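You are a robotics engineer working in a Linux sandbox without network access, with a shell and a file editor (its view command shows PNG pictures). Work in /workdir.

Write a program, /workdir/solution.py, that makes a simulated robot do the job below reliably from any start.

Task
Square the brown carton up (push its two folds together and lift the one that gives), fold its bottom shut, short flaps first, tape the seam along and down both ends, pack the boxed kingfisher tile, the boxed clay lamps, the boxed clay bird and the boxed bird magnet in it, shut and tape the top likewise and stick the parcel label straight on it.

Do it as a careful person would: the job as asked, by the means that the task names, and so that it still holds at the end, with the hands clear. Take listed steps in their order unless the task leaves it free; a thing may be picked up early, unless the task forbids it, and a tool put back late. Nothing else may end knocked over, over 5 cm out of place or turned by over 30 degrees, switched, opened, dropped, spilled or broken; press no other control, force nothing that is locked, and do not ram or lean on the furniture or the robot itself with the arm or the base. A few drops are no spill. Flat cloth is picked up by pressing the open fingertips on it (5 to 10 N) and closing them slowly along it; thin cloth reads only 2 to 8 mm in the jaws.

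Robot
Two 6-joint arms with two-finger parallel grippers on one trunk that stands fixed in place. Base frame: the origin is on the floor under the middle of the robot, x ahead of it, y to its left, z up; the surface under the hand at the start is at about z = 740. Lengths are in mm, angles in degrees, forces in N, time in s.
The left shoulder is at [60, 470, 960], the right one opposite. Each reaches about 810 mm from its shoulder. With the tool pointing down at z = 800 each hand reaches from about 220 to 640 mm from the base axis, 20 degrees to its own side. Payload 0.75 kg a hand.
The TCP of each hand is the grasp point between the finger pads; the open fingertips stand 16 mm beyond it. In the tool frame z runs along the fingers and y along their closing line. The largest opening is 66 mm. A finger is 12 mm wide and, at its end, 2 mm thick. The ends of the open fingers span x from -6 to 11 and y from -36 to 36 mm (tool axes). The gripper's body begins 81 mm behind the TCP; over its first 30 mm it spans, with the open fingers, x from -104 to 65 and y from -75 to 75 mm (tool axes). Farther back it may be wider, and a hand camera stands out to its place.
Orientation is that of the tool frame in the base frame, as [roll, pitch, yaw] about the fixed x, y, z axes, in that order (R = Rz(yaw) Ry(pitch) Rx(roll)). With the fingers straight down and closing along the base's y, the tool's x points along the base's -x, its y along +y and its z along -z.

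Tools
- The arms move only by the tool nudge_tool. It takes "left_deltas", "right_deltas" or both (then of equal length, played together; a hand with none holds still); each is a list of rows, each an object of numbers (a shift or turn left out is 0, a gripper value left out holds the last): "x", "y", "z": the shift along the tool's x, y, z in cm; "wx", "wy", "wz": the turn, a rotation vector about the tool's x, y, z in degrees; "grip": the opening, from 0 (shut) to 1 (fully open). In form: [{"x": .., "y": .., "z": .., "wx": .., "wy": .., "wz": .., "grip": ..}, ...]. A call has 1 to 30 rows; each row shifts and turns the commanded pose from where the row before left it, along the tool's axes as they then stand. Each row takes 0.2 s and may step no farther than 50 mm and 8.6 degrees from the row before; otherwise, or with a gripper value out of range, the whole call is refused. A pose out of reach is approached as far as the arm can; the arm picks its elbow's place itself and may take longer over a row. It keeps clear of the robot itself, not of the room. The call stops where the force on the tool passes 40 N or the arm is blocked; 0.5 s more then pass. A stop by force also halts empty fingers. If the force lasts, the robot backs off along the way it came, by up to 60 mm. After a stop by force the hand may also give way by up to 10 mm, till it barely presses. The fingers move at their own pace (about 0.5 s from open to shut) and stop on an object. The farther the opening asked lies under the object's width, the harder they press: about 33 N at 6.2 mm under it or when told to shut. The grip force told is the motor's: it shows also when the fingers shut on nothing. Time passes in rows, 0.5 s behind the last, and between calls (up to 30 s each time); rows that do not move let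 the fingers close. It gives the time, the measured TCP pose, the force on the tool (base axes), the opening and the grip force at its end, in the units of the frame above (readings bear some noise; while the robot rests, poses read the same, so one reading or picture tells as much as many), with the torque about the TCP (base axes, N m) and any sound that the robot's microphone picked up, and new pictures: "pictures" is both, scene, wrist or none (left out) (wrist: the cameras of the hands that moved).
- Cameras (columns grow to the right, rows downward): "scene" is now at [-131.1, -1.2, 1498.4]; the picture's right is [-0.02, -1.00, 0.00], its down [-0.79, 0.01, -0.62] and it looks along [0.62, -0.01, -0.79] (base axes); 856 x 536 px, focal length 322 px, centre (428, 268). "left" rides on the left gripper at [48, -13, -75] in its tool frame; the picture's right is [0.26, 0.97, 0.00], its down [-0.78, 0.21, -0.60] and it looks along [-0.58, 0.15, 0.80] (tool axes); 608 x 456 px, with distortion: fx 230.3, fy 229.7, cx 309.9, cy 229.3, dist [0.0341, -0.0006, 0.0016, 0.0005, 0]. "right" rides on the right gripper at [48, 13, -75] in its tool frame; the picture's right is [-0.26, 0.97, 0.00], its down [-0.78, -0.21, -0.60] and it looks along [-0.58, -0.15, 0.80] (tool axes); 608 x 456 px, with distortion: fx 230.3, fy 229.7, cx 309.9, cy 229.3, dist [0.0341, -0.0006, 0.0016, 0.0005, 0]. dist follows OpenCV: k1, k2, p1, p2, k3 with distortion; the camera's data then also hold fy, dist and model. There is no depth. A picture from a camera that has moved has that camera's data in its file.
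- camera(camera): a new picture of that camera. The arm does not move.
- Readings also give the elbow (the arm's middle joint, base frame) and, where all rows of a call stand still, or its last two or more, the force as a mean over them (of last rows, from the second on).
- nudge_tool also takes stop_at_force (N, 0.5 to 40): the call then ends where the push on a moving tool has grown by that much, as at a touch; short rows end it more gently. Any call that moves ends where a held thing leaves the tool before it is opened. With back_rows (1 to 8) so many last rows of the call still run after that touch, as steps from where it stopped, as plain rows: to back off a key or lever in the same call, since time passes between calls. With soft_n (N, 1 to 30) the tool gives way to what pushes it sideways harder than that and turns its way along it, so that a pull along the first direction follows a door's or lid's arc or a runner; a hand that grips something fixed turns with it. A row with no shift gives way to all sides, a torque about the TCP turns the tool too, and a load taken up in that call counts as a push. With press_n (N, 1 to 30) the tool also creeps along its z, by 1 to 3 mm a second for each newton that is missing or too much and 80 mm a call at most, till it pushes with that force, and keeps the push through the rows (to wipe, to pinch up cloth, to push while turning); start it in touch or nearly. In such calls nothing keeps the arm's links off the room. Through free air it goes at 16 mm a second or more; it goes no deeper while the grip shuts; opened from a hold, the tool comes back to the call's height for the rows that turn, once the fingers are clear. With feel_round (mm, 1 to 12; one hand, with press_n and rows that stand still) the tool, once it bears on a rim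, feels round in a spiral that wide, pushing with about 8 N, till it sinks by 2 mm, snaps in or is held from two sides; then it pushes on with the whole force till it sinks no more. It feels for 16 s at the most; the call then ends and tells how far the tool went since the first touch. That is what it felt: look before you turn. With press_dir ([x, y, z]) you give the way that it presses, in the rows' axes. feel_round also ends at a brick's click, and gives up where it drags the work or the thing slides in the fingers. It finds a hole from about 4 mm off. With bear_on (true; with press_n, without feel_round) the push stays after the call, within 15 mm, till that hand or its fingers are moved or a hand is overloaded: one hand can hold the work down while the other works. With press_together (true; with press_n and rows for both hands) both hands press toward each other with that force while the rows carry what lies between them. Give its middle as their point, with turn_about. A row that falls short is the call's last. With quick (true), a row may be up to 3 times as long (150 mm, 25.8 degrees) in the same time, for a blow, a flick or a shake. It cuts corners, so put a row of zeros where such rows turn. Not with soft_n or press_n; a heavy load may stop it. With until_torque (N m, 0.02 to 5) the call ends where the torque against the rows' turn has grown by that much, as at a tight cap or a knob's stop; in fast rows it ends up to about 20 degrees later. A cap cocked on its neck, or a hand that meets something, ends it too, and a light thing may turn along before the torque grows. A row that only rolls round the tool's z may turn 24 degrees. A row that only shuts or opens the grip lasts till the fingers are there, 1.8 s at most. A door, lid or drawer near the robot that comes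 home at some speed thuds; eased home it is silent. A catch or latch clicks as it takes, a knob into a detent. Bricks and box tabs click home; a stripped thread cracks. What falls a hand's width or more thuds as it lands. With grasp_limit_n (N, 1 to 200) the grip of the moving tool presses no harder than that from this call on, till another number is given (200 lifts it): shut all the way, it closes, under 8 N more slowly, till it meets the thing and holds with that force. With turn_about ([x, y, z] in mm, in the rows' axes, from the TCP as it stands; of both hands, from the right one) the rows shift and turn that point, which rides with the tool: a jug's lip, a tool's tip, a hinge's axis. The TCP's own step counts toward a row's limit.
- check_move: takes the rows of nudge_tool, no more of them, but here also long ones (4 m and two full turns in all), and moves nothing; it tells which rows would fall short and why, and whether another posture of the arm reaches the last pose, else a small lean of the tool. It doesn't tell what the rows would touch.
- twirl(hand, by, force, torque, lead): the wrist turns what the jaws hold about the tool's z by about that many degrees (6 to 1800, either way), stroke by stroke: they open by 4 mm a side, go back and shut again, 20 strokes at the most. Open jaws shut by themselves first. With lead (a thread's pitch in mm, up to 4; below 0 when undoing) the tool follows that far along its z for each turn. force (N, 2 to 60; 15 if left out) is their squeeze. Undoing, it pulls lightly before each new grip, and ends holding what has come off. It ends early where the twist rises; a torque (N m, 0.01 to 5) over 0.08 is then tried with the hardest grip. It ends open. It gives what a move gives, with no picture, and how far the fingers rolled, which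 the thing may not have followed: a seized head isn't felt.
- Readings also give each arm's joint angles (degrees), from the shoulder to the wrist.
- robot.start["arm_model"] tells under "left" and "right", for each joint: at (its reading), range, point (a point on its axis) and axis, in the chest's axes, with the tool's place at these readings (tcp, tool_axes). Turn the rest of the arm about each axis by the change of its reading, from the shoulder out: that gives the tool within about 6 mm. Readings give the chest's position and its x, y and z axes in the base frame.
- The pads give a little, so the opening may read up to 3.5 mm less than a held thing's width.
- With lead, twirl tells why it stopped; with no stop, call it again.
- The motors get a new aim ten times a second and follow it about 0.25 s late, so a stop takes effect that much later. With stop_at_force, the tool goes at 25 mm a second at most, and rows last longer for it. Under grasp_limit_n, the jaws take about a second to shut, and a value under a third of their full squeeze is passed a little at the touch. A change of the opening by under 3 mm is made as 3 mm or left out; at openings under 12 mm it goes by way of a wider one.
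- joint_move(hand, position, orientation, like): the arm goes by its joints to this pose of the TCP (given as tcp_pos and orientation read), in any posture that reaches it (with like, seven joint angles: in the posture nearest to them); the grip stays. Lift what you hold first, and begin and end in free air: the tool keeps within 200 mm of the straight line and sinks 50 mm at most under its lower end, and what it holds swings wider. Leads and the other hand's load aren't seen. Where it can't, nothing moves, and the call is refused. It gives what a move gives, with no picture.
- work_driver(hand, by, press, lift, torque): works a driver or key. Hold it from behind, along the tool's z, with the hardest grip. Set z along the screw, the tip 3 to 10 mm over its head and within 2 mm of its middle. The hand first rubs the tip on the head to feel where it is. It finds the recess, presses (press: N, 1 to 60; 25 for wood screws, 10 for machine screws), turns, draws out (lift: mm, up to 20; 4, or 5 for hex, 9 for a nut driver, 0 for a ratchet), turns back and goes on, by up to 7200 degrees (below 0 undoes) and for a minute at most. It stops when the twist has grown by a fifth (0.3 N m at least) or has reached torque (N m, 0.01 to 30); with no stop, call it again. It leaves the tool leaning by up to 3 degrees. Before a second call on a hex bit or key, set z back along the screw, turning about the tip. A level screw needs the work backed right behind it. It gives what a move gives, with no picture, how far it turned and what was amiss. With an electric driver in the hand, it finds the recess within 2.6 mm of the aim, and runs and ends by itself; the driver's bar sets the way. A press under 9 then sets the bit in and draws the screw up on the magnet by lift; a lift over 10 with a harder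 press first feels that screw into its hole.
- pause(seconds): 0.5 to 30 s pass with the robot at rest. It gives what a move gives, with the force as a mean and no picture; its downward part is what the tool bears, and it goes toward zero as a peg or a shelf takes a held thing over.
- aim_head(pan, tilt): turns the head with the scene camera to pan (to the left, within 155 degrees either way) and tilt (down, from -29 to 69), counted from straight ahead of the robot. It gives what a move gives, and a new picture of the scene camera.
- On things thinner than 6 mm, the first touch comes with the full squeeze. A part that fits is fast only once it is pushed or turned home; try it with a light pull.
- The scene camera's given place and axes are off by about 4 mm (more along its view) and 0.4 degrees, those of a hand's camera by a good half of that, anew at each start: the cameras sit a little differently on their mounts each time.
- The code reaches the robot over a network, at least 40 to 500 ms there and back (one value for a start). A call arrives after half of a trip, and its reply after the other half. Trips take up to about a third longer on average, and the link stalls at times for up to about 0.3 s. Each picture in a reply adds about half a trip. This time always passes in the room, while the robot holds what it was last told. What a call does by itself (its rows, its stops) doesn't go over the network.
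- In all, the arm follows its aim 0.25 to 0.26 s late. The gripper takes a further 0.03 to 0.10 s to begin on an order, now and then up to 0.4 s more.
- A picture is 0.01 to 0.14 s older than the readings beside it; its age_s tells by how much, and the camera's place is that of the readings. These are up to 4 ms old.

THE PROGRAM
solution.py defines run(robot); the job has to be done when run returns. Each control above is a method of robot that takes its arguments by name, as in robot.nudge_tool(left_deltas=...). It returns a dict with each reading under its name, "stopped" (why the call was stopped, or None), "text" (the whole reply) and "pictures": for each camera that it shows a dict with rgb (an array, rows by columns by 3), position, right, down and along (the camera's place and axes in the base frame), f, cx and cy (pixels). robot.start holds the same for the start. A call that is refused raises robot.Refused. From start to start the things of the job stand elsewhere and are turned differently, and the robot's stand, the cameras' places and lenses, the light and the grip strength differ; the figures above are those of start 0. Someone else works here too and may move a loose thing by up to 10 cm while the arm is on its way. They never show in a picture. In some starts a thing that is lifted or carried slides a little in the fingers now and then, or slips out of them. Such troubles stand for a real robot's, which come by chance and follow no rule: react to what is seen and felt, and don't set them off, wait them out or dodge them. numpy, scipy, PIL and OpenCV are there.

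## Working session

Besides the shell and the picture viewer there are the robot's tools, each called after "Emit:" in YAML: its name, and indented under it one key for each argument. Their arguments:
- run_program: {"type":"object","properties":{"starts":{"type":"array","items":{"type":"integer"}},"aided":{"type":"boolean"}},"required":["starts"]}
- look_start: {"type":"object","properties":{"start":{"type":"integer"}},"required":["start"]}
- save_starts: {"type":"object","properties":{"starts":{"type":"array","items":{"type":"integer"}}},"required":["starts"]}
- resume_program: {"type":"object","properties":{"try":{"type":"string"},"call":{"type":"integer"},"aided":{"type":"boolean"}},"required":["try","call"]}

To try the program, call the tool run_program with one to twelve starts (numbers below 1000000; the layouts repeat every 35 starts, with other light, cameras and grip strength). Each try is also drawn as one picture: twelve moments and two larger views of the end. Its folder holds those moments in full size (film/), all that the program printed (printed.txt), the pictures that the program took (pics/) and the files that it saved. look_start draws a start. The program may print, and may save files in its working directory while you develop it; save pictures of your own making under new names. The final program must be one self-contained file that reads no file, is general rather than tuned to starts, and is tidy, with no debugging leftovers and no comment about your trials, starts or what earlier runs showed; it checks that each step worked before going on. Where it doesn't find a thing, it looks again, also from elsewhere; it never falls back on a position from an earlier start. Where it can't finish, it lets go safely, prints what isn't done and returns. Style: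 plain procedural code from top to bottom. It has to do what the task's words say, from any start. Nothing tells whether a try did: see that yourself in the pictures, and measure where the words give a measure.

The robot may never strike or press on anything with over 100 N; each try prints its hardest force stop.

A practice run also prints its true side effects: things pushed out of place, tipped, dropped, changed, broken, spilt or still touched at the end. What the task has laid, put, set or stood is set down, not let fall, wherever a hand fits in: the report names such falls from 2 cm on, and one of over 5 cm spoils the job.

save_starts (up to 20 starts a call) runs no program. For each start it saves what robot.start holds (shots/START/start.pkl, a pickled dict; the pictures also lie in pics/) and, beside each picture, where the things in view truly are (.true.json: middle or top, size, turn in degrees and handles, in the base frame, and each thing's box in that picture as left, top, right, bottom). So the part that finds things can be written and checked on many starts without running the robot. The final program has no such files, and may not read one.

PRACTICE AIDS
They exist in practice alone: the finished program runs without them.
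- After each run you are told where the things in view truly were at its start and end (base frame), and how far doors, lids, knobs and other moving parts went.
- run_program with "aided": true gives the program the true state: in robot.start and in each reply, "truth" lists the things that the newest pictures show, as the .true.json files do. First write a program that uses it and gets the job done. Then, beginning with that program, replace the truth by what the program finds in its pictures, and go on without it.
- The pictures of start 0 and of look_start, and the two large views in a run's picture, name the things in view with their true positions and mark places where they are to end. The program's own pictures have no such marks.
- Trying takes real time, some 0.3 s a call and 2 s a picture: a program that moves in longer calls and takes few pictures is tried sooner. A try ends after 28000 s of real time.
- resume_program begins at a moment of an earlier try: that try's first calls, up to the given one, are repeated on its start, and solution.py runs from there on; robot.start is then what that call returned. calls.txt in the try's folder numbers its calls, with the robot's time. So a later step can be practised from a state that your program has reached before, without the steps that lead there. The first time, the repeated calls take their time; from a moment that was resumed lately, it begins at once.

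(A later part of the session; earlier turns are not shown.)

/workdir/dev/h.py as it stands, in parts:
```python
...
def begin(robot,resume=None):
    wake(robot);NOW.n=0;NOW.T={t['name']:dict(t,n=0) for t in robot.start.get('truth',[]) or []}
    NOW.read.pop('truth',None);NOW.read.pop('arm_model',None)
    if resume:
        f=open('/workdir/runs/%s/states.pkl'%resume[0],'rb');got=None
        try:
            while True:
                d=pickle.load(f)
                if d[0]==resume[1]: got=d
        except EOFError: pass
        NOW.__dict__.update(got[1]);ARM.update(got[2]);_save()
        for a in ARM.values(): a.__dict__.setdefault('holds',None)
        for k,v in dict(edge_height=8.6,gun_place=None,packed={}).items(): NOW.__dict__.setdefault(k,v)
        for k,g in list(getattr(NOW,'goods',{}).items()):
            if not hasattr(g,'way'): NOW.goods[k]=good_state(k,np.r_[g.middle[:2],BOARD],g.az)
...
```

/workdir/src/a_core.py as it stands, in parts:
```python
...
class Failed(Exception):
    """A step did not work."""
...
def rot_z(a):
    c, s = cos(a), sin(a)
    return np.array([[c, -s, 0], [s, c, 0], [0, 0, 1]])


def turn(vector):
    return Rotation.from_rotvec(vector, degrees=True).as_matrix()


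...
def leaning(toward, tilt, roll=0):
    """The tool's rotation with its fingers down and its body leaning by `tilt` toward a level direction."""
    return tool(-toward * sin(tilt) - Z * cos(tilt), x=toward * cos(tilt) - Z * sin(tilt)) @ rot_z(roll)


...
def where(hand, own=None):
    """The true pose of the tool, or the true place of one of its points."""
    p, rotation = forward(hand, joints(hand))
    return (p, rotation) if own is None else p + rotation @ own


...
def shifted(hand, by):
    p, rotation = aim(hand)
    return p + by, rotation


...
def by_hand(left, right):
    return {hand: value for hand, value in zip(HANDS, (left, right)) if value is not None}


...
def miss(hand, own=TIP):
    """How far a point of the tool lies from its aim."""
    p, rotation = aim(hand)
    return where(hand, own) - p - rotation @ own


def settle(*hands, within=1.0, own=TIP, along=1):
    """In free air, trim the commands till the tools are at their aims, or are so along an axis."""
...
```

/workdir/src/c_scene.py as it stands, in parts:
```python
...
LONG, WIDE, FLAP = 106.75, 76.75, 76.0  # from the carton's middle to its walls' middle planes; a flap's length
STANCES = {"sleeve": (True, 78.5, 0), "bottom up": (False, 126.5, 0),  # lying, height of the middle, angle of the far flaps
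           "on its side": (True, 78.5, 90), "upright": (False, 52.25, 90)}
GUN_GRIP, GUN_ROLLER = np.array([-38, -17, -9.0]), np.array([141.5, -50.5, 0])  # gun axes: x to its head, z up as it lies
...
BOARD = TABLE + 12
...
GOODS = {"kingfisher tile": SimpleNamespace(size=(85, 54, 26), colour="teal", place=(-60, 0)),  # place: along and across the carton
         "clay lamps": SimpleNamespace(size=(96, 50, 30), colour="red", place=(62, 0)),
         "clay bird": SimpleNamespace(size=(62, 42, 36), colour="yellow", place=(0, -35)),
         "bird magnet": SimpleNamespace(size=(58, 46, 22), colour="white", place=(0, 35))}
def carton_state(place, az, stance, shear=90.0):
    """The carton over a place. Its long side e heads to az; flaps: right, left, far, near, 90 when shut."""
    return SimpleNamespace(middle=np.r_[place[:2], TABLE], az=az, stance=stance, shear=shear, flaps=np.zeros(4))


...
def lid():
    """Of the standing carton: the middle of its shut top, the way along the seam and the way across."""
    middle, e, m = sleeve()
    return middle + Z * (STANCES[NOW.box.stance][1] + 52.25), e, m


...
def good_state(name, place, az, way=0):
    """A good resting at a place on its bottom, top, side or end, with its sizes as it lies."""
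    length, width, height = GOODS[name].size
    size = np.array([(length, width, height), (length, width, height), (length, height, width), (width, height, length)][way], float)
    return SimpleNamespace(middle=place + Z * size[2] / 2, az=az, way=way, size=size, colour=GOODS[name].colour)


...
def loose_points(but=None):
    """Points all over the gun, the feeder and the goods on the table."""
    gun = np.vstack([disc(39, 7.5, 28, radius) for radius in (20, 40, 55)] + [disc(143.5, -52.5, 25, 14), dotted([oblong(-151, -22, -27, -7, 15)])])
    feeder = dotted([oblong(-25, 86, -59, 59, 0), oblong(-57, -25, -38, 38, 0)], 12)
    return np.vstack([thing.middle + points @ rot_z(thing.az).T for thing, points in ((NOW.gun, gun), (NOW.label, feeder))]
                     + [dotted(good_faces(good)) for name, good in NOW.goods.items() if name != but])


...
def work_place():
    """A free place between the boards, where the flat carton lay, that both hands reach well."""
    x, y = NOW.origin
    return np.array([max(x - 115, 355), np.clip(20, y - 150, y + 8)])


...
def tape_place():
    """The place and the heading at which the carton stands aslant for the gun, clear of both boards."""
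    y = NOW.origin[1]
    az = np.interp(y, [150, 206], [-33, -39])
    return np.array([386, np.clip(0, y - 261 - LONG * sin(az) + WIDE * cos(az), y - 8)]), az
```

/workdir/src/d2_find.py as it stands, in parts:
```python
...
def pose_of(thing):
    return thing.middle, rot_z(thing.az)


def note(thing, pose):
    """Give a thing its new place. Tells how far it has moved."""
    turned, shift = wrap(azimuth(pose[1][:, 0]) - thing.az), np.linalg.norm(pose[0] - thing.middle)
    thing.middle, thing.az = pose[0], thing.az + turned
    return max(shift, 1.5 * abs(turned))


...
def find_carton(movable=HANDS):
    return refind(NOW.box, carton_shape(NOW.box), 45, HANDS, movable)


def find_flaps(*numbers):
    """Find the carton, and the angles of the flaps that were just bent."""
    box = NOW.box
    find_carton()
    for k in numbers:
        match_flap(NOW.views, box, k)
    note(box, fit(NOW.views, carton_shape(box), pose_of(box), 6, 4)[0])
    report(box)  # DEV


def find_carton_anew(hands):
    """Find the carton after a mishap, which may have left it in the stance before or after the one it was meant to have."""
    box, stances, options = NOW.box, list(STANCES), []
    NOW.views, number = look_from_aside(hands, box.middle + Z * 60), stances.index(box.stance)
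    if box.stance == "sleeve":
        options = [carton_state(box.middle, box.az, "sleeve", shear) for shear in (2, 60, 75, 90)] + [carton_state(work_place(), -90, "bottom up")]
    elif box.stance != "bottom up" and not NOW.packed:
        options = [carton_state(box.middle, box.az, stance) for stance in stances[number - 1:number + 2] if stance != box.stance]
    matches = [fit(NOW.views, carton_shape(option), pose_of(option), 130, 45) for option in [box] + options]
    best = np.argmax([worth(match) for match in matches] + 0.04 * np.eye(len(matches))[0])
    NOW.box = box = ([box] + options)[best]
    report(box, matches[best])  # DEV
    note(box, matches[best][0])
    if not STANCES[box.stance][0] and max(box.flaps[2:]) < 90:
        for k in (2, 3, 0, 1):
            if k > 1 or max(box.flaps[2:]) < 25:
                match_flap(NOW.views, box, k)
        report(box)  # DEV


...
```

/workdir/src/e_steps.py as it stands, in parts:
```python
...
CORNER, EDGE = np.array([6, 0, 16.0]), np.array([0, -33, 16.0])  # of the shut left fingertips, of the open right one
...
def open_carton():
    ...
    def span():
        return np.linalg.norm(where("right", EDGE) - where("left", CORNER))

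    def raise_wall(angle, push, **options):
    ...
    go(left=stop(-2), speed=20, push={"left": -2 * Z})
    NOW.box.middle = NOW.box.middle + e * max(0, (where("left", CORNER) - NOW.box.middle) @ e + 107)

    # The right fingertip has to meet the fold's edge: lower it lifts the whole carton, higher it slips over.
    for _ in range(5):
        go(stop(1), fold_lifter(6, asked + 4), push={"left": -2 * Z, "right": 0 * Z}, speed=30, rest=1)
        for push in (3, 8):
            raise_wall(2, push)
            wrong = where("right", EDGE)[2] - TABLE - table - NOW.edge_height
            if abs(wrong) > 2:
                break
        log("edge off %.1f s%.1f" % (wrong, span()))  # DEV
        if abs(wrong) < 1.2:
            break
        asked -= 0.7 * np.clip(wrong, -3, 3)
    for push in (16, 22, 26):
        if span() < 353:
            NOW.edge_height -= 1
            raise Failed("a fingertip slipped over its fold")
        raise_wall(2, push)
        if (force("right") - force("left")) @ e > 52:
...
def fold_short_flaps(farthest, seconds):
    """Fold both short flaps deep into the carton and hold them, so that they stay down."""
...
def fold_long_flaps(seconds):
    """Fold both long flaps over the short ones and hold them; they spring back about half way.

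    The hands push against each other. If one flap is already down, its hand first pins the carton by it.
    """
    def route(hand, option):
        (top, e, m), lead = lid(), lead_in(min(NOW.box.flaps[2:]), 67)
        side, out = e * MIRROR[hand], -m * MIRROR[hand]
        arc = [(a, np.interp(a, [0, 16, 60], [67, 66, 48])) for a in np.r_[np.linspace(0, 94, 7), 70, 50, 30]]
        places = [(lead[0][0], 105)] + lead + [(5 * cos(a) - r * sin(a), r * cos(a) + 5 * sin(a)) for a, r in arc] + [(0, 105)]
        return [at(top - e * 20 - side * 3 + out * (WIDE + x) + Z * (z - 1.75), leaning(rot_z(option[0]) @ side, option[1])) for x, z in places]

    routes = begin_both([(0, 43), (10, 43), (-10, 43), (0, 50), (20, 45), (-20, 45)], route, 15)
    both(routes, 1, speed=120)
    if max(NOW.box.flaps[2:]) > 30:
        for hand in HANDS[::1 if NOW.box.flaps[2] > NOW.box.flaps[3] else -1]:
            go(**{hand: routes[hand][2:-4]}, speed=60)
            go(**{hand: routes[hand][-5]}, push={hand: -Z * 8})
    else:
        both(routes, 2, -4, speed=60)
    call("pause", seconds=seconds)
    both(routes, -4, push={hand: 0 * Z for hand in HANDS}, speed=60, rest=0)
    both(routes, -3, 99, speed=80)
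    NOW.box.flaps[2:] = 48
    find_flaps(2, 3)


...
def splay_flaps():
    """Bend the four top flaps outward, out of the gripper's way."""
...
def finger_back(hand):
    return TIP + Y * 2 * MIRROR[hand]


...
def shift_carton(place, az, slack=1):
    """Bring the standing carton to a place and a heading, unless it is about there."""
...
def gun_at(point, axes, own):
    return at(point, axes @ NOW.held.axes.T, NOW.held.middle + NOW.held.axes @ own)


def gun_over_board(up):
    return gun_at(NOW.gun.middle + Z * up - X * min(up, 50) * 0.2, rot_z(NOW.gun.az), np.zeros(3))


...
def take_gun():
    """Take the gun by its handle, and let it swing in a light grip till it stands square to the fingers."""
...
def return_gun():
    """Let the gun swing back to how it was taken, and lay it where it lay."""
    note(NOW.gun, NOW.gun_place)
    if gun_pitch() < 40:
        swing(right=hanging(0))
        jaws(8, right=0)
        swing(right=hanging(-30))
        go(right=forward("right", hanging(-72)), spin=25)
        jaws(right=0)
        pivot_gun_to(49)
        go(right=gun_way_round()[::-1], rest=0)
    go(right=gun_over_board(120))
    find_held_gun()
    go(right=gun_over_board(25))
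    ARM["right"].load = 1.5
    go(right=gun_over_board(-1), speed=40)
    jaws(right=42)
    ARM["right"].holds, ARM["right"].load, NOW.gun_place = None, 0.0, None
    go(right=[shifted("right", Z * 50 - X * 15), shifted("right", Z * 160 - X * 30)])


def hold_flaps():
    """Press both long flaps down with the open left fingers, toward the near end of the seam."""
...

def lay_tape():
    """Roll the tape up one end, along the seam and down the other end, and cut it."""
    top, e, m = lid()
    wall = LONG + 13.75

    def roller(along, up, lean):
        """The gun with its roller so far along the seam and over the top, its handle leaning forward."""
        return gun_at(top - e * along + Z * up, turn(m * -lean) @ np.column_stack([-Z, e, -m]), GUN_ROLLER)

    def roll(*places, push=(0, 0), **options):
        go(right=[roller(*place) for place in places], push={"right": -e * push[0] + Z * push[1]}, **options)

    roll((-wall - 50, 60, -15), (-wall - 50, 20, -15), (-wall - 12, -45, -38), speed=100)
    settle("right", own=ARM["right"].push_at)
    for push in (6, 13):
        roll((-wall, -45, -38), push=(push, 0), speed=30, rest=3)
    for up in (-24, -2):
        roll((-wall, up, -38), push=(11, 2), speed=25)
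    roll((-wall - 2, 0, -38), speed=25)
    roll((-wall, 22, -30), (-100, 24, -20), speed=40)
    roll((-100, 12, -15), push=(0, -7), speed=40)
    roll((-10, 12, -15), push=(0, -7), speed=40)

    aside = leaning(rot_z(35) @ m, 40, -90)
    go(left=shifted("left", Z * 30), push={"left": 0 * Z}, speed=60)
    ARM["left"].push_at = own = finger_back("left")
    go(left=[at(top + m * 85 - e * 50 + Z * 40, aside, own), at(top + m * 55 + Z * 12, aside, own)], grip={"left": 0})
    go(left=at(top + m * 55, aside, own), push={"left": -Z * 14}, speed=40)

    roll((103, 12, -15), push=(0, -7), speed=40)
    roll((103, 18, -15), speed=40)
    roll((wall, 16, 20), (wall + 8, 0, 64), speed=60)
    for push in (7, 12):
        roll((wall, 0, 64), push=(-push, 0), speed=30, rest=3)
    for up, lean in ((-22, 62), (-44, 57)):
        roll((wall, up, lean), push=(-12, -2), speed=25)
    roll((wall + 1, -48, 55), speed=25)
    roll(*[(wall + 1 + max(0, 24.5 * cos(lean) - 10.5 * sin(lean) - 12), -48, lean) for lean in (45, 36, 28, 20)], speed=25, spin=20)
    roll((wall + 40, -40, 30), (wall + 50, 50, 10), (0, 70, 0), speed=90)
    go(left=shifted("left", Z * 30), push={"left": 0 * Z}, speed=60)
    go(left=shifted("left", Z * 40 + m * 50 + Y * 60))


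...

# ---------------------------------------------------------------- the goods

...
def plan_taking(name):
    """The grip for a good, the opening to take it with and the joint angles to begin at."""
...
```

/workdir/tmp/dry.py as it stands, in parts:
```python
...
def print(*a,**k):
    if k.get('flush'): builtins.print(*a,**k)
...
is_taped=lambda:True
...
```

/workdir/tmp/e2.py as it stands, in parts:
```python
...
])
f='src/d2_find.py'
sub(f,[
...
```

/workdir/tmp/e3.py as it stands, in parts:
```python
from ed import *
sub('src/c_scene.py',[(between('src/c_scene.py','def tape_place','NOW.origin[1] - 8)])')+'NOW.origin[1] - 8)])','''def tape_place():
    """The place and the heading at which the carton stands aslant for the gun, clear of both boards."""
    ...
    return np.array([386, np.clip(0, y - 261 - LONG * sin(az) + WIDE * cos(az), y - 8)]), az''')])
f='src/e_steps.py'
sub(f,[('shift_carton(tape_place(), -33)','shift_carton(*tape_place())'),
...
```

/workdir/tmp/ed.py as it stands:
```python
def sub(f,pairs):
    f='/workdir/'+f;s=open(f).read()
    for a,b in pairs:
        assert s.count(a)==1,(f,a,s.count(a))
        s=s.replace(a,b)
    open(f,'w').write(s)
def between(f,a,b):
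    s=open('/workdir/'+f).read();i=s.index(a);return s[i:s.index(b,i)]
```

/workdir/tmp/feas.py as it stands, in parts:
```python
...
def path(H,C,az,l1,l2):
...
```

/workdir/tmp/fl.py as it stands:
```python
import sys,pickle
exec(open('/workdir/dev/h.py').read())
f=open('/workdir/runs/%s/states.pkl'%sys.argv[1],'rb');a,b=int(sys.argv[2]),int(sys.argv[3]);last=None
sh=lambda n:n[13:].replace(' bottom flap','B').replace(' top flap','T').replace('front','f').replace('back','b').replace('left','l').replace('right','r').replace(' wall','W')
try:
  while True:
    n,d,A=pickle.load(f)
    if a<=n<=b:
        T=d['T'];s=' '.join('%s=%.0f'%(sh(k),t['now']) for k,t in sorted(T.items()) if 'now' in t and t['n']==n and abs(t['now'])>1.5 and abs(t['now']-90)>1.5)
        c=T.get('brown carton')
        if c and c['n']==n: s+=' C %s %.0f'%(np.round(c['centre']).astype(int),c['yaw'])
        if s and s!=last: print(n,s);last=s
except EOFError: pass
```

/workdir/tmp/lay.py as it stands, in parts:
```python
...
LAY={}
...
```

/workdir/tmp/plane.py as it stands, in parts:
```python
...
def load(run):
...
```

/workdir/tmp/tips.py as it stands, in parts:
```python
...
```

```bash
cd /workdir && python3 tmp/fl.py 073_start48 290 312 | cut -c1-150; python3 tmp/tips.py 073_start48 293 298 | cut -c1-200; cat tmp/dist.py | head -30; python3 tmp/dist.py 073_start48 073_start39 073_start45 073_start47 073_start61 073_start65 2>&1 | cut -c1-200 | head -60
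```

```text
290 lT=-40 rT=-40 C [453  -4 792] -92
296 lT=-40 C [368  45 801] -78
298 lT=-40 rT=-40 C [368  40 792] -81
309 bT=-96 fT=-101 lT=-40 C [369  33 792] -84
310 bT=-79 fT=-50 lT=-40 rT=-40 C [371  30 818] -85
311 bT=-49 fT=-50 lT=-40 rT=-40 C [377  32 792] -84
293 l [438 30 947] F[-4 9 -1] g0 | r [329 29 948] F[-3 -9 -2] g0
294 l [440 31 947] F[-6 8 -1] g0 | r [331 30 948] F[-3 -9 -1] g0
295 l [442 32 892] F[2 3 2] g0 | r [334 30 894] F[-1 -3 1] g0
296 l [516 27 830] F[-7 7 -0] g0 | r [255 33 832] F[-2 -6 1] g0
297 l [516 26 830] F[-6 6 0] g0 | r [255 33 832] F[-2 -5 1] g0
298 l [517 48 938] F[-1 1 -3] g0 | r [254 15 935] F[-1 -0 -3] g0
import sys,pickle,glob,numpy as np
for r in sorted(glob.glob('runs/0[67]*_start*/states.pkl'))[-int(sys.argv[1]):]:
    f=open(r,'rb');last={};out=[]
    try:
        while True:
            n,d,A=pickle.load(f)
            for k,t in d['T'].items():
                if 'centre' in t and not k.startswith('brown carton '):
                    c=np.array(t['centre'])
                    if k in last and np.linalg.norm(c-last[k])>12 and abs(c[2]-last[k][2])<2 and c[2]<790 and (k!='brown carton' or c[2]<755): out.append('%s@%d %s'%(k[-6:],n,(c-last[k])[:2].round()))
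                    last[k]=c
    except EOFError: pass
    print(r[5:-11],n,out)
Traceback (most recent call last):
  File "/workdir/tmp/dist.py", line 2, in <module>
    for r in sorted(glob.glob('runs/0[67]*_start*/states.pkl'))[-int(sys.argv[1]):]:
                                                                 ~~~^^^^^^^^^^^^^
ValueError: invalid literal for int() with base 10: '073_start48'
```

```bash
cd /workdir && python3 tmp/dist.py 17 2>&1 | cut -c1-250; grep -n "Someone\|someone\|moved by\|nudged" runs/073_start48/*.txt | head; ls runs/073_start48 | grep -v "^v[0-9]" | head -20
```

```text
071_start1 452 ['pe gun@244 [ 19. -17.]', 'pe gun@259 [21. -7.]', ' lamps@427 [83. 16.]', 'magnet@430 [15. 17.]', 'y bird@436 [ 46. -48.]']
071_start13 125 []
071_start26 137 ['carton@36 [ 27. -14.]']
071_start30 249 ['carton@66 [ -1. -21.]']
071_start4 335 ['carton@36 [30. -6.]']
072_start10 62 ['carton@36 [21. -3.]', 'r tile@60 [ 3. 12.]', 'y bird@60 [ 3. 14.]', 'magnet@60 [ 1. 12.]']
072_start12 604 ['r tile@415 [ 8. 42.]', ' lamps@415 [ 9. 42.]', 'y bird@415 [ 9. 42.]', 'magnet@415 [ 9. 43.]', 'r tile@456 [-31. -49.]', ' lamps@456 [70.  7.]', 'y bird@456 [ 29. -43.]', 'r tile@513 [15. -7.]', ' lamps@513 [20.  2.]', 'magnet@513 [
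072_start13 56 []
072_start26 70 ['carton@36 [ 29. -14.]']
072_start30 298 ['carton@66 [ -2. -19.]']
072_start4 554 ['carton@36 [33. -7.]', 'magnet@381 [-56. -15.]', 'magnet@382 [-35.  -9.]', ' lamps@448 [91. 26.]']
073_start39 893 ['carton@36 [31. -6.]', ' lamps@570 [81. 21.]']
073_start45 423 ['carton@36 [20. -4.]', 'carton@77 [ -2. -23.]', 'pe gun@77 [ 9. -9.]', 'feeder@81 [  2. -12.]', ' board@81 [  6. -11.]', 'carton@106 [-12.   3.]', 'carton@175 [22.  1.]', 'carton@201 [13. -1.]']
073_start47 243 ['r tile@201 [-3. 20.]']
073_start48 615 ['y bird@375 [-17.  56.]', ' lamps@465 [126.   0.]']
073_start61 244 ['carton@36 [ 30. -14.]']
073_start65 468 ['r tile@30 [43. 27.]']
calls.txt
film
film.png
log.txt
looks.pkl
pics
printed.txt
solution.py
states.pkl
```

```bash
cd /workdir && cat tmp/op.py; sed -n 8,58p runs/073_start45/log.txt | cut -c1-130
```

```text
# trace of the opening in the carton's frame (true carton): along e, z
import sys,pickle
exec(open('/workdir/dev/h.py').read())
f=open('/workdir/runs/%s/states.pkl'%sys.argv[1],'rb');S={}
try:
  while True: n,d,A=pickle.load(f);S[n]=d,A
except EOFError: pass
last=None;k=0
for n in sorted(S):
    NOW.__dict__.update(S[n][0]);ARM.update(S[n][1])
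    if not hasattr(NOW,'goods') or NOW.box.shear>10 or not np.allclose(ARM['right'].push_at,EDGE): continue
    c,e,nn=sleeve();L=where('left',CORNER);R=where('right',EDGE);T=NOW.T;t=T['brown carton']
    tr=' true dx %.1f z %.1f tilt %.1f W %.1f'%((np.array(t['centre'])-c)@e,t['centre'][2]-740,t['tilt'],T['brown carton left wall']['now']) if t['n']==n else ''
    print(n,'L %.1f z%.1f F %.0f %.0f | R %.1f z%.1f F %.0f %.0f'%((L-c)@e+105,L[2]-740,force('left')@e,force('left')[2],(R-c)@e-255,R[2]-740,force('right')@e,force('right')[2])+tr)
    k+=1
    if k>=int(sys.argv[2]): break
 28 find_all   w 0.60 (0.46) at [546 423] 92 moved [128 -73] 92 magnet err [-1.   1.5] 0.1 tilt 0
 28 == CK survey t 37.5
 33 find_flat sleeve sh2 w 0.70 (0.47) at [417 207] -85 moved [-1  0] 0 carton err [-0.9  1. ] -0.2 tilt 0
 41 find_flat sleeve sh2 w 0.72 (0.48) at [437 203] -90 moved [ 1 -4] 1 carton err [-0.7  2.6] 0.8 tilt 0
 46 find_flat sleeve sh2 w 0.67 (0.43) at [437 201] -90 moved [ 0 -2] -0 carton err [-0.7  0.6] 0.6 tilt 0
 54 find_flat sleeve sh2 w 0.67 (0.43) at [428 202] -95 moved [-4  1] 3 carton err [-1.3 -0. ] 0.8 tilt 0
 59 find_flat sleeve sh2 w 0.66 (0.41) at [428 203] -96 moved [0 0] -0 carton err [-1.3  0.5] 0.4 tilt 0
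 61 table -0.9 -0.7 11 40 12.85 11.8
 66 edge off -1.4 s372.5
 69 edge off 1.9 s365.0
 72 edge off 2.6 s364.5
 75 edge off 0.1 s371.8
 77 MISHAP a fingertip slipped over its fold
 84 find_carton_anew sleeve sh2 w 0.73 (0.48) at [425 179] -91 moved [ -3 -23] 4 carton err [-1.   1.2] 0.8 tilt 0
 90 find_flat sleeve sh2 w 0.72 (0.47) at [424 179] -91 moved [0 0] 0 carton err [-1.5  1.7] 0.8 tilt 0
 98 find_flat sleeve sh2 w 0.72 (0.47) at [433 180] -92 moved [3 1] 2 carton err [-1.1  1.5] 0.5 tilt 0
103 find_flat sleeve sh2 w 0.65 (0.41) at [433 179] -91 moved [ 0 -1] 0 carton err [-1.1  0.5] 0.9 tilt 0
111 find_flat sleeve sh2 w 0.68 (0.43) at [419 182] -94 moved [-10   3] 4 carton err [-2.   0.7] 0.5 tilt 0
116 find_flat sleeve sh2 w 0.66 (0.41) at [419 182] -94 moved [0 0] 0 carton err [-2.   0.7] 0.5 tilt 0
124 find_flat sleeve sh2 w 0.65 (0.41) at [430 181] -93 moved [ 4 -1] 3 carton err [-1.7  0.2] 0.1 tilt 0
129 find_flat sleeve sh2 w 0.65 (0.41) at [430 180] -93 moved [0 0] 0 carton err [-1.7 -0.3] 0.5 tilt 0
137 find_flat sleeve sh2 w 0.67 (0.43) at [422 183] -94 moved [-6  3] 2 carton err [-1.  -0.1] 0.5 tilt 0
142 find_flat sleeve sh2 w 0.66 (0.42) at [422 184] -95 moved [0 0] -0 carton err [-1.   0.4] 0.3 tilt 0
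144 table -1.0 1.6 11 40 14.66 9.49
149 edge off -1.2 s373.7
152 edge off 2.9 s361.6
155 edge off 1.2 s360.3
158 edge off 0.2 s359.9
159 MISHAP a fingertip slipped over its fold
166 find_carton_anew sleeve sh2 w 0.72 (0.48) at [408 178] -91 moved [-13  -3] 4 carton err [-0.2  1.4] 0.8 tilt 0
172 find_flat sleeve sh2 w 0.71 (0.47) at [408 178] -91 moved [0 0] 0 carton err [-0.7  1.9] 0.8 tilt 0
180 find_flat sleeve sh2 w 0.71 (0.46) at [430 179] -92 moved [6 2] 4 carton err [-1.3  1.9] 0.3 tilt 0
185 find_flat sleeve sh2 w 0.64 (0.40) at [430 180] -91 moved [0 1] 1 carton err [-1.8  2.9] 0.9 tilt 0
193 find_flat sleeve sh2 w 0.67 (0.43) at [418 181] -93 moved [-9  0] 3 carton err [-1.6  0.1] 1.1 tilt 0
198 find_flat sleeve sh2 w 0.65 (0.41) at [418 182] -93 moved [0 2] -0 carton err [-1.6  1.6] 0.7 tilt 0
206 find_flat sleeve sh2 w 0.65 (0.41) at [431 181] -93 moved [4 0] 3 carton err [-1.1  1.3] -0.1 tilt 0
211 find_flat sleeve sh2 w 0.66 (0.42) at [431 180] -93 moved [ 0 -1] 0 carton err [-1.6  0.3] 0.3 tilt 0
219 find_flat sleeve sh2 w 0.67 (0.43) at [424 183] -94 moved [-5  3] 2 carton err [-0.9 -0.5] 0.6 tilt 0
224 find_flat sleeve sh2 w 0.65 (0.41) at [424 183] -95 moved [0 0] -0 carton err [-0.9 -0. ] 0.2 tilt 0
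226 table -0.7 -0.4 11 40 14.17 6.7
230 edge off -2.0 s373.7
232 edge off 2.5 s369.0
234 edge off -2.8 s373.6
237 edge off -0.8 s373.0
244 span 372.7 -> 369.3 push 22
256 find_sleeve sleeve sh89 w 0.55 (0.35) at [420 185] -94 moved [-3  2] 1 carton err [-2.1  0.1] 0.3 tilt 0
266 find_sleeve sleeve sh89 w 0.57 (0.35) at [426 175] -94 moved [6 0] -0 carton err [ 2.5 -1.7] 0.1 tilt 1
280 find_stood bottom up sh84 w 0.64 (0.40) at [410  66] -79 moved [55 10] 11 carton err [ 1.5 -4.2] 0.8 tilt 90
280 == CK stand t 459.1
284 find_carton bottom up sh84 w 0.58 (0.34) at [411  66] -79 moved [1 0] 1 carton err [ 2.5 -3.7] 1.4 tilt 90
292 find_carton bottom up sh87 w 0.61 (0.41) at [415  62] -79 moved [ 4 -4] -1 carton err [ 3.5 -4.2] 0.8 tilt 90
```

```bash
cd /workdir && python3 tmp/op.py 073_start45 130 | awk '($1>=60 && $1<=77)||($1>=143&&$1<=159)||($1>=225&&$1<=245)' | cut -c1-120; grep -h "table \|edge off\|span" runs/073_start{39,47,48,61,65}/log.txt | cut -c5- | tr '\n' ';'
```

```text
60 L -3.7 z20.9 F 0 -0 | R 5.8 z16.2 F -1 2 true dx 0.3 z 2.0 tilt 0.0 W 2.0
61 L -5.7 z1.4 F -2 13 | R 5.2 z0.1 F 12 12 true dx 0.3 z 2.0 tilt 0.0 W 2.0
62 L -5.7 z1.8 F 0 -2 | R 7.5 z8.4 F -5 -2 true dx 0.3 z 2.0 tilt 0.0 W 2.0
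63 L -0.3 z1.9 F -2 2 | R 8.2 z8.8 F -5 -3 true dx 5.3 z 2.0 tilt 0.0 W 2.0
64 L -2.1 z1.9 F -2 3 | R 6.6 z8.9 F -3 -2 true dx 3.6 z 2.0 tilt 0.0 W 2.0
65 L -4.3 z1.7 F -6 3 | R 0.8 z6.7 F 10 2 true dx -0.2 z 4.0 tilt 1.0 W 2.0
66 L -4.3 z1.6 F -10 4 | R 0.3 z6.5 F 15 3 true dx -0.2 z 4.0 tilt 1.0 W 2.0
67 L -4.4 z1.7 F -3 3 | R 5.5 z8.9 F -6 -4 true dx -0.2 z 4.0 tilt 1.0 W 2.0
68 L -4.3 z1.7 F -4 3 | R -1.3 z8.7 F 8 4 true dx -0.2 z 5.0 tilt 2.0 W 2.0
69 L -4.0 z1.7 F -9 5 | R -7.7 z9.8 F 5 2 true dx -0.2 z 5.0 tilt 2.0 W 2.0
70 L -4.2 z1.7 F -1 2 | R 7.1 z7.0 F -5 -2 true dx -0.2 z 5.0 tilt 2.0 W 2.0
71 L -4.1 z1.7 F -5 4 | R -2.3 z9.0 F 5 1 true dx -0.2 z 5.0 tilt 2.0 W 2.0
72 L -3.8 z1.7 F -10 7 | R -7.9 z10.5 F 4 2 true dx -0.2 z 5.0 tilt 2.0 W 2.0
73 L -4.0 z1.6 F -1 6 | R 5.6 z6.8 F -5 -3 true dx -0.2 z 5.0 tilt 2.0 W 2.0
74 L -4.2 z1.8 F -6 5 | R 0.2 z8.1 F 12 6 true dx -0.2 z 5.0 tilt 2.0 W 2.0
75 L -4.1 z1.9 F -11 5 | R -0.3 z8.0 F 15 7 true dx -0.3 z 5.0 tilt 2.0 W 2.0
76 L -2.4 z1.7 F -16 10 | R -18.8 z13.7 F 5 2 true dx 0.8 z 5.0 tilt 2.0 W 2.0
77 L 17.8 z2.1 F -9 2 | R -25.4 z15.9 F 4 1 true dx 23.9 z 5.0 tilt 2.0 W 2.0
143 L -4.4 z20.2 F 1 -1 | R 8.5 z17.7 F -1 2 true dx 0.3 z 2.0 tilt 0.0 W 2.0
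144 L -6.6 z1.3 F -3 15 | R 2.8 z2.4 F 4 9 true dx 0.3 z 2.0 tilt 0.0 W 2.0
145 L -6.7 z1.6 F 1 1 | R 8.8 z9.6 F -4 -3 true dx 0.3 z 2.0 tilt 0.0 W 2.0
146 L 0.5 z1.8 F -3 6 | R 9.7 z10.3 F -4 -3 true dx 7.0 z 2.0 tilt 0.0 W 2.0
147 L -1.9 z1.8 F -3 6 | R 7.4 z10.4 F -5 -4 true dx 4.5 z 2.0 tilt 0.0 W 2.0
148 L -2.1 z1.8 F -7 7 | R 3.9 z8.0 F 10 4 true dx 1.6 z 3.0 tilt 1.0 W 2.0
149 L -2.2 z1.7 F -10 9 | R 3.5 z8.0 F 17 4 true dx 1.6 z 3.0 tilt 1.0 W 2.0
150 L -0.4 z1.9 F -1 5 | R 7.8 z11.9 F -5 -2 true dx 2.6 z 2.0 tilt 0.0 W 2.0
151 L 1.1 z1.7 F -3 9 | R -1.0 z11.1 F 5 2 true dx 4.7 z 4.0 tilt 1.0 W 2.0
152 L 1.3 z1.7 F -8 11 | R -6.4 z12.1 F 4 2 true dx 4.7 z 4.0 tilt 1.0 W 2.0
153 L 1.2 z1.7 F 2 6 | R 5.4 z10.2 F -5 -3 true dx 4.7 z 4.0 tilt 1.0 W 2.0
154 L 1.2 z1.7 F -3 7 | R -1.2 z9.5 F 5 3 true dx 4.7 z 4.0 tilt 1.0 W 2.0
155 L 1.5 z1.7 F -8 10 | R -7.1 z10.4 F 4 2 true dx 4.7 z 4.0 tilt 1.0 W 2.0
156 L 1.1 z1.7 F 1 3 | R 6.7 z9.6 F -4 -3 true dx 4.8 z 4.0 tilt 1.0 W 2.0
157 L 1.0 z1.9 F -2 7 | R -2.0 z8.0 F 7 4 true dx 4.8 z 5.0 tilt 2.0 W 2.0
158 L 1.1 z1.9 F -7 9 | R -7.6 z9.4 F 4 2 true dx 4.8 z 5.0 tilt 2.0 W 2.0
159 L 1.8 z1.9 F -16 9 | R -16.7 z11.9 F 4 1 true dx 4.8 z 4.0 tilt 1.0 W 2.0
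225 L -5.4 z21.0 F 1 -2 | R 5.6 z17.6 F -1 1 true dx -0.1 z 2.0 tilt 0.0 W 2.0
226 L -7.0 z1.6 F -3 14 | R 0.5 z0.4 F 2 7 true dx -0.1 z 2.0 tilt 0.0 W 2.0
227 L -7.4 z1.8 F 0 -2 | R 7.5 z7.0 F -5 -4 true dx -0.1 z 2.0 tilt 0.0 W 2.0
228 L -0.6 z1.8 F -3 4 | R 8.0 z7.5 F -5 -3 true dx 5.6 z 2.0 tilt 0.0 W 2.0
229 L -1.9 z1.8 F 0 1 | R 6.8 z7.8 F -0 -0 true dx 4.2 z 2.0 tilt 0.0 W 2.0
230 L -3.1 z1.8 F -5 4 | R 2.8 z4.1 F 11 3 true dx 1.8 z 5.0 tilt 2.0 W 2.0
231 L -2.9 z1.8 F -2 3 | R 6.5 z8.1 F -5 -2 true dx 1.8 z 5.0 tilt 2.0 W 2.0
232 L -2.8 z1.8 F -4 5 | R -1.7 z8.6 F 6 4 true dx 1.8 z 5.0 tilt 2.0 W 2.0
233 L -3.4 z1.8 F -1 0 | R 5.7 z7.0 F -5 -2 true dx 3.0 z 2.0 tilt 0.0 W 2.0
234 L -3.5 z1.8 F -5 3 | R 2.4 z3.4 F 10 3 true dx 0.8 z 4.0 tilt 1.0 W 2.0
235 L -3.3 z1.8 F -1 1 | R 6.9 z7.9 F -6 -3 true dx 0.8 z 4.0 tilt 1.0 W 2.0
236 L -3.5 z1.8 F -5 3 | R 2.3 z5.5 F 11 4 true dx 0.8 z 5.0 tilt 2.0 W 2.0
237 L -3.6 z1.6 F -8 6 | R 1.5 z5.4 F 16 4 true dx 0.8 z 5.0 tilt 2.0 W 2.0
238 L -3.7 z1.7 F -18 7 | R 0.6 z5.3 F 26 6 true dx -0.3 z 5.0 tilt 2.0 W 2.0
239 L -4.5 z1.9 F -24 4 | R -0.8 z5.3 F 32 6 true dx -1.3 z 5.0 tilt 2.0 W 2.0
240 L -5.0 z1.9 F -25 2 | R -2.7 z9.9 F 28 1 true dx -2.2 z 5.0 tilt 2.0 W 2.9
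241 L -5.1 z1.9 F -22 3 | R -3.1 z17.0 F 27 1 true dx -2.2 z 8.0 tilt 2.0 W 3.1
242 L -4.9 z1.9 F -19 2 | R -3.6 z22.4 F 20 -3 true dx -2.2 z 8.0 tilt 2.0 W 5.2
243 L -4.3 z1.8 F -15 4 | R -3.5 z31.2 F 6 -2 true dx -1.3 z 5.0 tilt 1.0 W 11.6
244 L -4.4 z1.8 F -14 3 | R -8.3 z52.6 F 8 -0 true dx -0.3 z 5.0 tilt 2.0 W 20.2
245 L -5.7 z1.6 F -11 8 | R -20.2 z78.4 F 15 3 true dx -0.4 z 5.0 tilt 2.0 W 31.2
table -2.0 -0.3 20 -35 9.71 23.35;edge off -1.5 s361.6;edge off 0.8 s361.6;span 360.6 -> 354.2 push 26;table -4.1 -2.4 20 -35 7.79 10.86;edge off -0.6 s363.7;span 362.9 -> 356.3 push 26;table -2.8 0.5 20 -35 13.42 11.53;edge off 0.1 s362.5;span 362.6 -> 356.6 push 26;table 2.4 1.8 20 -35 22.34 13.95;edge off 0.3 s360.9;span 360.2 -> 355.0 push 22;table -1.4 -1.0 20 -35 13.69 8.79;edge off 1.6 s362.7;edge off -0.5 s362.6;span 362.1 -> 357.7 push 22;
```

```bash
cd /workdir && cat tmp/dry.py; cat tmp/alldry.sh; cat tmp/ed.py
```

```text
# dry run with an ideal fake robot: checks reach of every step on all layouts
import sys;sys.path.insert(0,'/workdir/tmp')
from lay import LAY
import glob
for f in sorted(glob.glob('/workdir/src/*.py')): exec(compile(open(f).read(),f,'exec'))
import traceback,time
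np.set_printoptions(precision=0,suppress=True,linewidth=200)
import os;LIM=int(os.environ.get("LIM",7));W={'left':66,'right':66};LOW={};STEP=['']
def call(name,**k): return {'stopped':None,'text':''}
def joints(h): return ARM[h].q
def opening(h): return W[h]
def force(h): return sleeve()[1]*30*MIRROR[h]*(STEP[0]=='open')
import builtins
def print(*a,**k):
    if k.get('flush'): builtins.print(*a,**k)
def play(paths,grip=None,push=None,**k):
    for h,p in paths.items():
        for q in p:
            v=min(margin(q),abs(q[4]),headroom(h,q),hand_clearance(forward(h,q),0,LP)+4 if STEP[0][:4] in('roll','unya','stan','spla') else 99);key=STEP[0]+':'+h[0]
            if v<LOW.get(key,(99,))[0]: LOW[key]=(v,q)
        ARM[h].q=p[-1]
    W.update(grip or {});return True
def anchor(h,q): ARM[h].q=q;ARM[h].adrift=False
def jaws(limit=200,**w):
    for h,v in w.items(): W[h]=v or {'stand':3,'tape':22,'labe':0}.get(STEP[0][:5] if STEP[0]=='stand' else STEP[0][:4],0) or (GOODS[list(GOODS)[int(STEP[0][4])]].size[1]-1 if STEP[0][:4]=='pack' else 0)
for n in('find_flat','find_sleeve','find_carton','find_gun','find_label','find_held_label','find_stood'): globals()[n]=lambda **k:0
find_good=check_packed=lambda n:0
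find_held_good=lambda n,g:(list(g),0)
find_flaps=lambda *a:0
def log(*a):
    if a[0][:5]=='table' and a[1:3]!=(20,-35): msg.append(a[1:3])
    if a[0]=='take' and int(a[2].split()[1])<2: msg.append(a[1][-4:]+a[2])
def find_held_gun(): pivot_gun_to(3 if gun_pitch()<30 else 49)
is_taped=lambda:True
find_packed=find_held_good=lambda n:0
find_held_label=lambda:(0,0)
def _open():
    global where
    w=where
    def fake(h,own=None):
        if own is None: return w(h)
        p=w(h,own);p[2]=max(p[2],TABLE+(0.8 if h=='right' else 3));return p
    where=fake
    try: open_carton()
    finally: where=w
STEPS=[('open',_open),('stand',lambda:stand_carton(True)),('foldB',fold_flaps),('tapeB',lambda:tape_seam(roll_place())),('roll',turn_over),('splay',open_top)]+[('pack%d'%i,(lambda n:lambda:pack(n))(n)) for i,n in enumerate(GOODS)]+[
 ('foldT',fold_flaps),('tapeT',lambda:tape_seam(work_place())),('label',label_parcel)]
for s in map(int,sys.argv[1:]):
    T=LAY[s];LOW.clear();t0=time.time()
    if 'brown carton' not in T: continue
    for h in HANDS: ARM[h]=SimpleNamespace(q=SURVEY[-1].copy(),adrift=False,holds=None,push=np.zeros(3),load=0,push_at=TIP,offset=np.zeros(6))
    t=T['brown carton'];NOW.box=carton_state(t['centre'],t['yaw'],'sleeve',2);NOW.origin=NOW.box.middle[:2].copy();NOW.edge_height,NOW.gun_place,NOW.packed=8.6,None,{}
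    t=T['parcel label'];NOW.label=SimpleNamespace(middle=np.array(t['centre']),az=t['yaw']+90);NOW.gun=SimpleNamespace(middle=NOW.label.middle+rot_z(t['yaw']+90)@[0,133,-46],az=t['yaw']+90)
    NOW.goods={n:good_state(n,np.r_[T['boxed '+n]['centre'][:2],BOARD],T['boxed '+n]['yaw']) for n in GOODS};msg=[]
    for n,f in STEPS:
        STEP[0]=n;LP=loose_points()
        try: f()
        except Failed as x:
            tb=[a for a in traceback.extract_tb(x.__traceback__) if 'e_steps' in a.filename][-1];msg.append('FAIL %s %s:%s'%(n,tb.name,[a.name for a in traceback.extract_tb(x.__traceback__)][-4:]))
            for h in HANDS: ARM[h].q=SURVEY[-1].copy()
            if n=='stand': NOW.box=carton_state(work_place(),-90,'bottom up')
            if n[:4]=='roll': NOW.box=carton_state(work_place(),-90,'upright')
            for h in HANDS: ARM[h].holds=None
    print(s,NOW.origin,'%.0fs'%(time.time()-t0),msg,' '.join('%s=%.0f%s'%(k,v[0],v[1]) for k,v in LOW.items() if v[0]<LIM),flush=True)
python3 tmp/dry.py $(seq 0 2 34) > tmp/d0.txt & python3 tmp/dry.py $(seq 1 2 34) > tmp/d1.txt; wait; cat tmp/d0.txt tmp/d1.txt | sed 's/\[[- 0-9.]*\]//2g' | sort -n | grep -v 's *$' | cut -c1-130
def sub(f,pairs):
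    f='/workdir/'+f;s=open(f).read()
    for a,b in pairs:
        assert s.count(a)==1,(f,a,s.count(a))
        s=s.replace(a,b)
    open(f,'w').write(s)
def between(f,a,b):
    s=open('/workdir/'+f).read();i=s.index(a);return s[i:s.index(b,i)]
```

```bash
cd /workdir && python3 - <<'E'
import sys;sys.path.insert(0,'tmp')
from ed import *
old=between('src/e_steps.py','def lay_tape():','# ---------------------------------------------------------------- the goods')
new='''def lay_tape():
    """Roll the tape up one end, along the seam and down the other end, and cut it. The left hand bears against the roller."""
    wall, roller = LONG + 13.75, ARM["right"].push_at

    def roll(*places, push=(0, 0), **options):
        """Lead the roller through places (along the seam, over the top, the handle's lean) with a push (ahead, up)."""
        top, e, m = lid()
        poses = [gun_at(top - e * along + Z * up, turn(m * -lean) @ np.column_stack([-Z, e, -m]), GUN_ROLLER) for along, up, lean in places]
        go(aim("left"), poses, push={"left": e * push[0] * 0.4 - Z * 16, "right": -e * push[0] + Z * push[1]}, **options)

    watch_carton()
    roll((-wall - 50, 60, -15), (-wall - 50, 20, -15), (-wall - 12, -45, -38), speed=100)
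    settle("right", own=roller)
    for push in (6, 13):
        roll((-wall, -45, -38), push=(push, 0), speed=30, rest=3)
    for up in (-24, -2):
        roll((-wall, up, -38), push=(11, 2), speed=25)
    roll((-wall - 2, 0, -38), speed=25)
    watch_carton()
    for along in (-88, -68, -50):
        roll((-wall, 22, -30), (along, 24, -17), speed=40)
        roll((along, 12, -15), push=(0, -7), speed=40)
        if np.linalg.norm(miss("right", roller)) < 11:
            break
    roll((-10, 12, -15), push=(0, -7), speed=40)
    if np.linalg.norm(miss("right", roller)) > 20:
        raise Failed("the roller did not run along the seam")

    top, e, m = lid()
    aside = leaning(rot_z(35) @ m, 40, -90)
    go(left=shifted("left", Z * 30), push={"left": 0 * Z}, speed=60)
    ARM["left"].push_at = own = finger_back("left")
    go(left=[at(top + m * 85 - e * 50 + Z * 40, aside, own), at(top + m * 55 + Z * 12, aside, own)], grip={"left": 0})
    go(left=at(top + m * 55, aside, own), push={"left": -Z * 16}, speed=40)
    watch_carton()

    roll((100, 12, -15), push=(0, -7), speed=40)
    roll((100, 18, -15), speed=40)
    roll((wall, 16, 20), (wall + 8, 0, 64), speed=60)
    for push in (7, 12):
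        roll((wall, 0, 64), push=(-push, 0), speed=30, rest=3)
    for up, lean in ((-22, 62), (-44, 57)):
        roll((wall, up, lean), push=(-12, -2), speed=25)
    roll((wall + 1, -48, 55), speed=25)
    roll(*[(wall + 1 + max(0, 24.5 * cos(lean) - 10.5 * sin(lean) - 12), -48, lean) for lean in (45, 36, 28, 20)], speed=25, spin=20)
    NOW.box.taped = True
    roll((wall + 40, -40, 30), (wall + 50, 50, 10), (0, 70, 0), speed=90)
    go(left=shifted("left", Z * 30), push={"left": 0 * Z}, speed=60)
    go(left=shifted("left", Z * 40 + m * 50 + Y * 60))


def tape_seam(place):
    """Tape the folded flaps, put the gun back, turn the carton square at a place, and look the tape over."""
    if not NOW.box.taped:
        shift_carton(*tape_place())
        hold_flaps()
        take_gun()
        lay_tape()
        return_gun()
    shift_carton(place, -90)
    NOW.box.taped = is_taped()
    if not NOW.box.taped:
        raise Failed("the tape does not cover the seam and both ends")


'''
sub('src/e_steps.py',[(old,new),
('''    go(right=[shifted("right", Z * 50 - X * 15), shifted("right", Z * 160 - X * 30)])''','''    go(right=[gun_over_board(55), gun_over_board(135)])'''),
('''    NOW.box.flaps[2:] = 48\n''','''    NOW.box.flaps[2:], NOW.box.shear = 48, 90\n'''),
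('''        return np.linalg.norm(where("right", EDGE) - where("left", CORNER))
''','''        return np.linalg.norm((where("right", EDGE) - where("left", CORNER)) @ [e, Z].T)
'''.replace('@ [e, Z].T','@ np.column_stack([e, Z])')),
('''            wrong = where("right", EDGE)[2] - TABLE - table - NOW.edge_height
            if abs(wrong) > 2:
                break
''','''            wrong = where("right", EDGE)[2] - TABLE - table - NOW.edge_height if span() > 356 else 2.5
            if not -2.5 < wrong < 2:
                break
'''),
('''        if abs(wrong) < 1.2:''','''        if -1.8 < wrong < 1:'''),
])
sub('src/c_scene.py',[('flaps=np.zeros(4))','flaps=np.zeros(4), taped=False)')])
sub('src/d2_find.py',[('''def find_flaps(*numbers):''','''def watch_carton():
    """Follow the carton only if it has clearly moved, as the hands and the gun hide much of it."""
    before = pose_of(NOW.box)
    if find_carton(movable=()) < 9:
        note(NOW.box, before)


def find_flaps(*numbers):'''),
('if not STANCES[box.stance][0] and max(box.flaps[2:]) < 90:','if not STANCES[box.stance][0] and not box.taped:')])
sub('dev/h.py',[("        for k,v in dict(edge_height","        NOW.box.__dict__.setdefault('taped',False)\n        for k,v in dict(edge_height")])
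sub('tmp/dry.py',[("is_taped=lambda:True","is_taped=watch_carton=lambda:True")])
E
cat > tmp/reach.py <<'E'
exec(open('/workdir/tmp/dry.py').read().split("for s in map(int")[0])
s=int(sys.argv[1]);T=LAY[s];what=sys.argv[2];az=float(sys.argv[3])
t=T['brown carton'];NOW.origin=np.array(t['centre'][:2]);NOW.edge_height,NOW.gun_place,NOW.packed=8.6,None,{}
t=T['parcel label'];NOW.label=SimpleNamespace(middle=np.array(t['centre']),az=t['yaw']+90);NOW.gun=SimpleNamespace(middle=NOW.label.middle+rot_z(t['yaw']+90)@[0,133,-46],az=t['yaw']+90)
NOW.goods={n:good_state(n,np.r_[T['boxed '+n]['centre'][:2],BOARD],T['boxed '+n]['yaw']) for n in GOODS};LP=loose_points();STEP[0]='x'
def travel(left=None,right=None,**k):
    for h,q in by_hand(left,right).items(): ARM[h].q=q
def play(paths,**k):
    for h,p in paths.items(): ARM[h].q=p[-1]
    return True
print(what,az,NOW.origin,work_place(),flush=True)
for x in range(500,270,-40):
    row=''
    for y in range(160,-130,-40):
        for h in HANDS: ARM[h]=SimpleNamespace(q=SURVEY[-1].copy(),adrift=False,holds=None,push=np.zeros(3),load=0,push_at=TIP,offset=np.zeros(6))
        NOW.box=carton_state([x,y],az,'bottom up' if what[-1]=='B' else 'upright')
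        try:
            if what[:5]=='shift': NOW.box.flaps[:]=86,86,50,50;shift_carton(work_place(),-90,.01)
            if what=='splay': splay_flaps()
            if what=='fold': NOW.box.flaps[:]=-40,-40,-50,-50;fold_short_flaps(152,1);fold_long_flaps(1)
            if what=='pack':
                NOW.box.flaps[:]=-40,-40,-50,-50
                for n in GOODS: plan_taking(n)
            row+=' .'
        except Failed as e: row+=' X'
    print(x,row,flush=True)
E
(python3 tmp/reach.py 13 shiftU -90; python3 tmp/reach.py 13 shiftB -35;python3 tmp/reach.py 13 splay -90) > tmp/r0.txt 2>&1 & (python3 tmp/reach.py 13 fold -90;  python3 tmp/reach.py 13 shiftU -35; timeout 200 python3 tmp/reach.py 13 pack -90) > tmp/r1.txt 2>&1; wait; paste tmp/r0.txt tmp/r1.txt | expand -t 48
```

```text
shiftU -90.0 [487.  54.] [372.  20.]            fold -90.0 [487.  54.] [372.  20.]
500  . . . . . . . X                            500  X X X X X X X X
460  . . . . . . . .                            460  X X . . X X X X
420  . . . . . . . .                            420  X X . . . . X X
380  . . . . . . . .                            380  X . . . . . . X
340  . . . . . . . .                            340  X . . . . . . .
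300  . . . . . . . .                            300  . . . . . . . .
shiftB -35.0 [487.  54.] [372.  20.]            shiftU -35.0 [487.  54.] [372.  20.]
500  X X X X X X . .                            500  X X X X X . X X
460  X X X . . . . .                            460  X X X . . . . .
420  X X . . . . . .                            420  X . . . . . . .
380  X . . . . . . .                            380  . . . . . . . .
340  . . . . . . . .                            340  . X X . . . . .
300  . . . . . . . .                            300  X X X X . . . .
splay -90.0 [487.  54.] [372.  20.]             pack -90.0 [487.  54.] [372.  20.]
500  X X X X X X X X                            Traceback (most recent call last):
460  X X X X X X X X                              File "/workdir/tmp/reach.py", line 23, in <module>
420  X X . . X X X X                                for n in GOODS: plan_taking(n)
380  X X . . . X X X                                                ~~~~~~~~~~~^^^
340  X . . . . . X X                              File "/workdir/src/e_steps.py", line 630, in plan_taking
300  X . . . . . . X                                log("take", name, "clear %.0f" % clear)  # DEV
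                                                    ~~~^^^^^^^^^^^^^^^^^^^^^^^^^^^^^^^^^^^^
                                                  File "<string>", line 32, in log
                                                NameError: name 'msg' is not defined
```

```bash
cd /workdir && python3 - <<'E'
import pickle
exec(open('/workdir/dev/h.py').read())
f=open('/workdir/runs/073_start48/states.pkl','rb');S={}
try:
  while True: n,d,A=pickle.load(f);S[n]=d,A
except EOFError: pass
for n in range(293,300):
    T=S[n][0]['T'];c=T['brown carton'];print(n,S[n][0]['read']['time'],c['n'],c['centre'],c['yaw'],c['tilt'],c['foot_top_z'],[(k[13:18],t['now'],t['n']) for k,t in T.items() if 'top flap' in k])
E
sed -n 294,299p runs/073_start48/calls.txt | cut -c1-150
```

```text
293 537.1 293 [453.0, -4.0, 792.0] -92.0 90 [742.0, 843.0] [('left ', -40.3, 293), ('front', -1.3, 293), ('back ', 1.1, 293), ('right', -39.9, 293)]
294 539.4 294 [453.0, -4.0, 792.0] -92.0 90 [742.0, 843.0] [('left ', -40.3, 294), ('front', -1.3, 294), ('back ', 1.1, 294), ('right', -39.9, 294)]
295 541.1 295 [453.0, -4.0, 792.0] -92.0 90 [742.0, 843.0] [('left ', -40.3, 295), ('front', -1.3, 295), ('back ', 1.1, 295), ('right', -39.9, 295)]
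296 544.9 296 [368.0, 45.0, 801.0] -78.0 94 [749.0, 854.0] [('left ', -40.1, 296), ('front', -0.8, 296), ('back ', -1.4, 296), ('right', -39.9, 295)]
297 547.6 297 [368.0, 45.0, 801.0] -78.0 94 [749.0, 853.0] [('left ', -40.1, 297), ('front', -0.8, 297), ('back ', -1.4, 297), ('right', -39.9, 295)]
298 549.8 298 [368.0, 40.0, 792.0] -81.0 90 [742.0, 843.0] [('left ', -40.1, 298), ('front', -0.8, 298), ('back ', -1.5, 298), ('right', -39.6, 298)]
299 549.8 299 [368.0, 40.0, 792.0] -81.0 90 [742.0, 843.0] [('left ', -40.1, 299), ('front', -0.8, 299), ('back ', -1.5, 299), ('right', -39.6, 299)]
294 539.4 s nudge_tool
295 541.1 s nudge_tool
296 544.9 s nudge_tool
297 547.6 s pause
298 549.8 s nudge_tool
299 550.0 s camera
```

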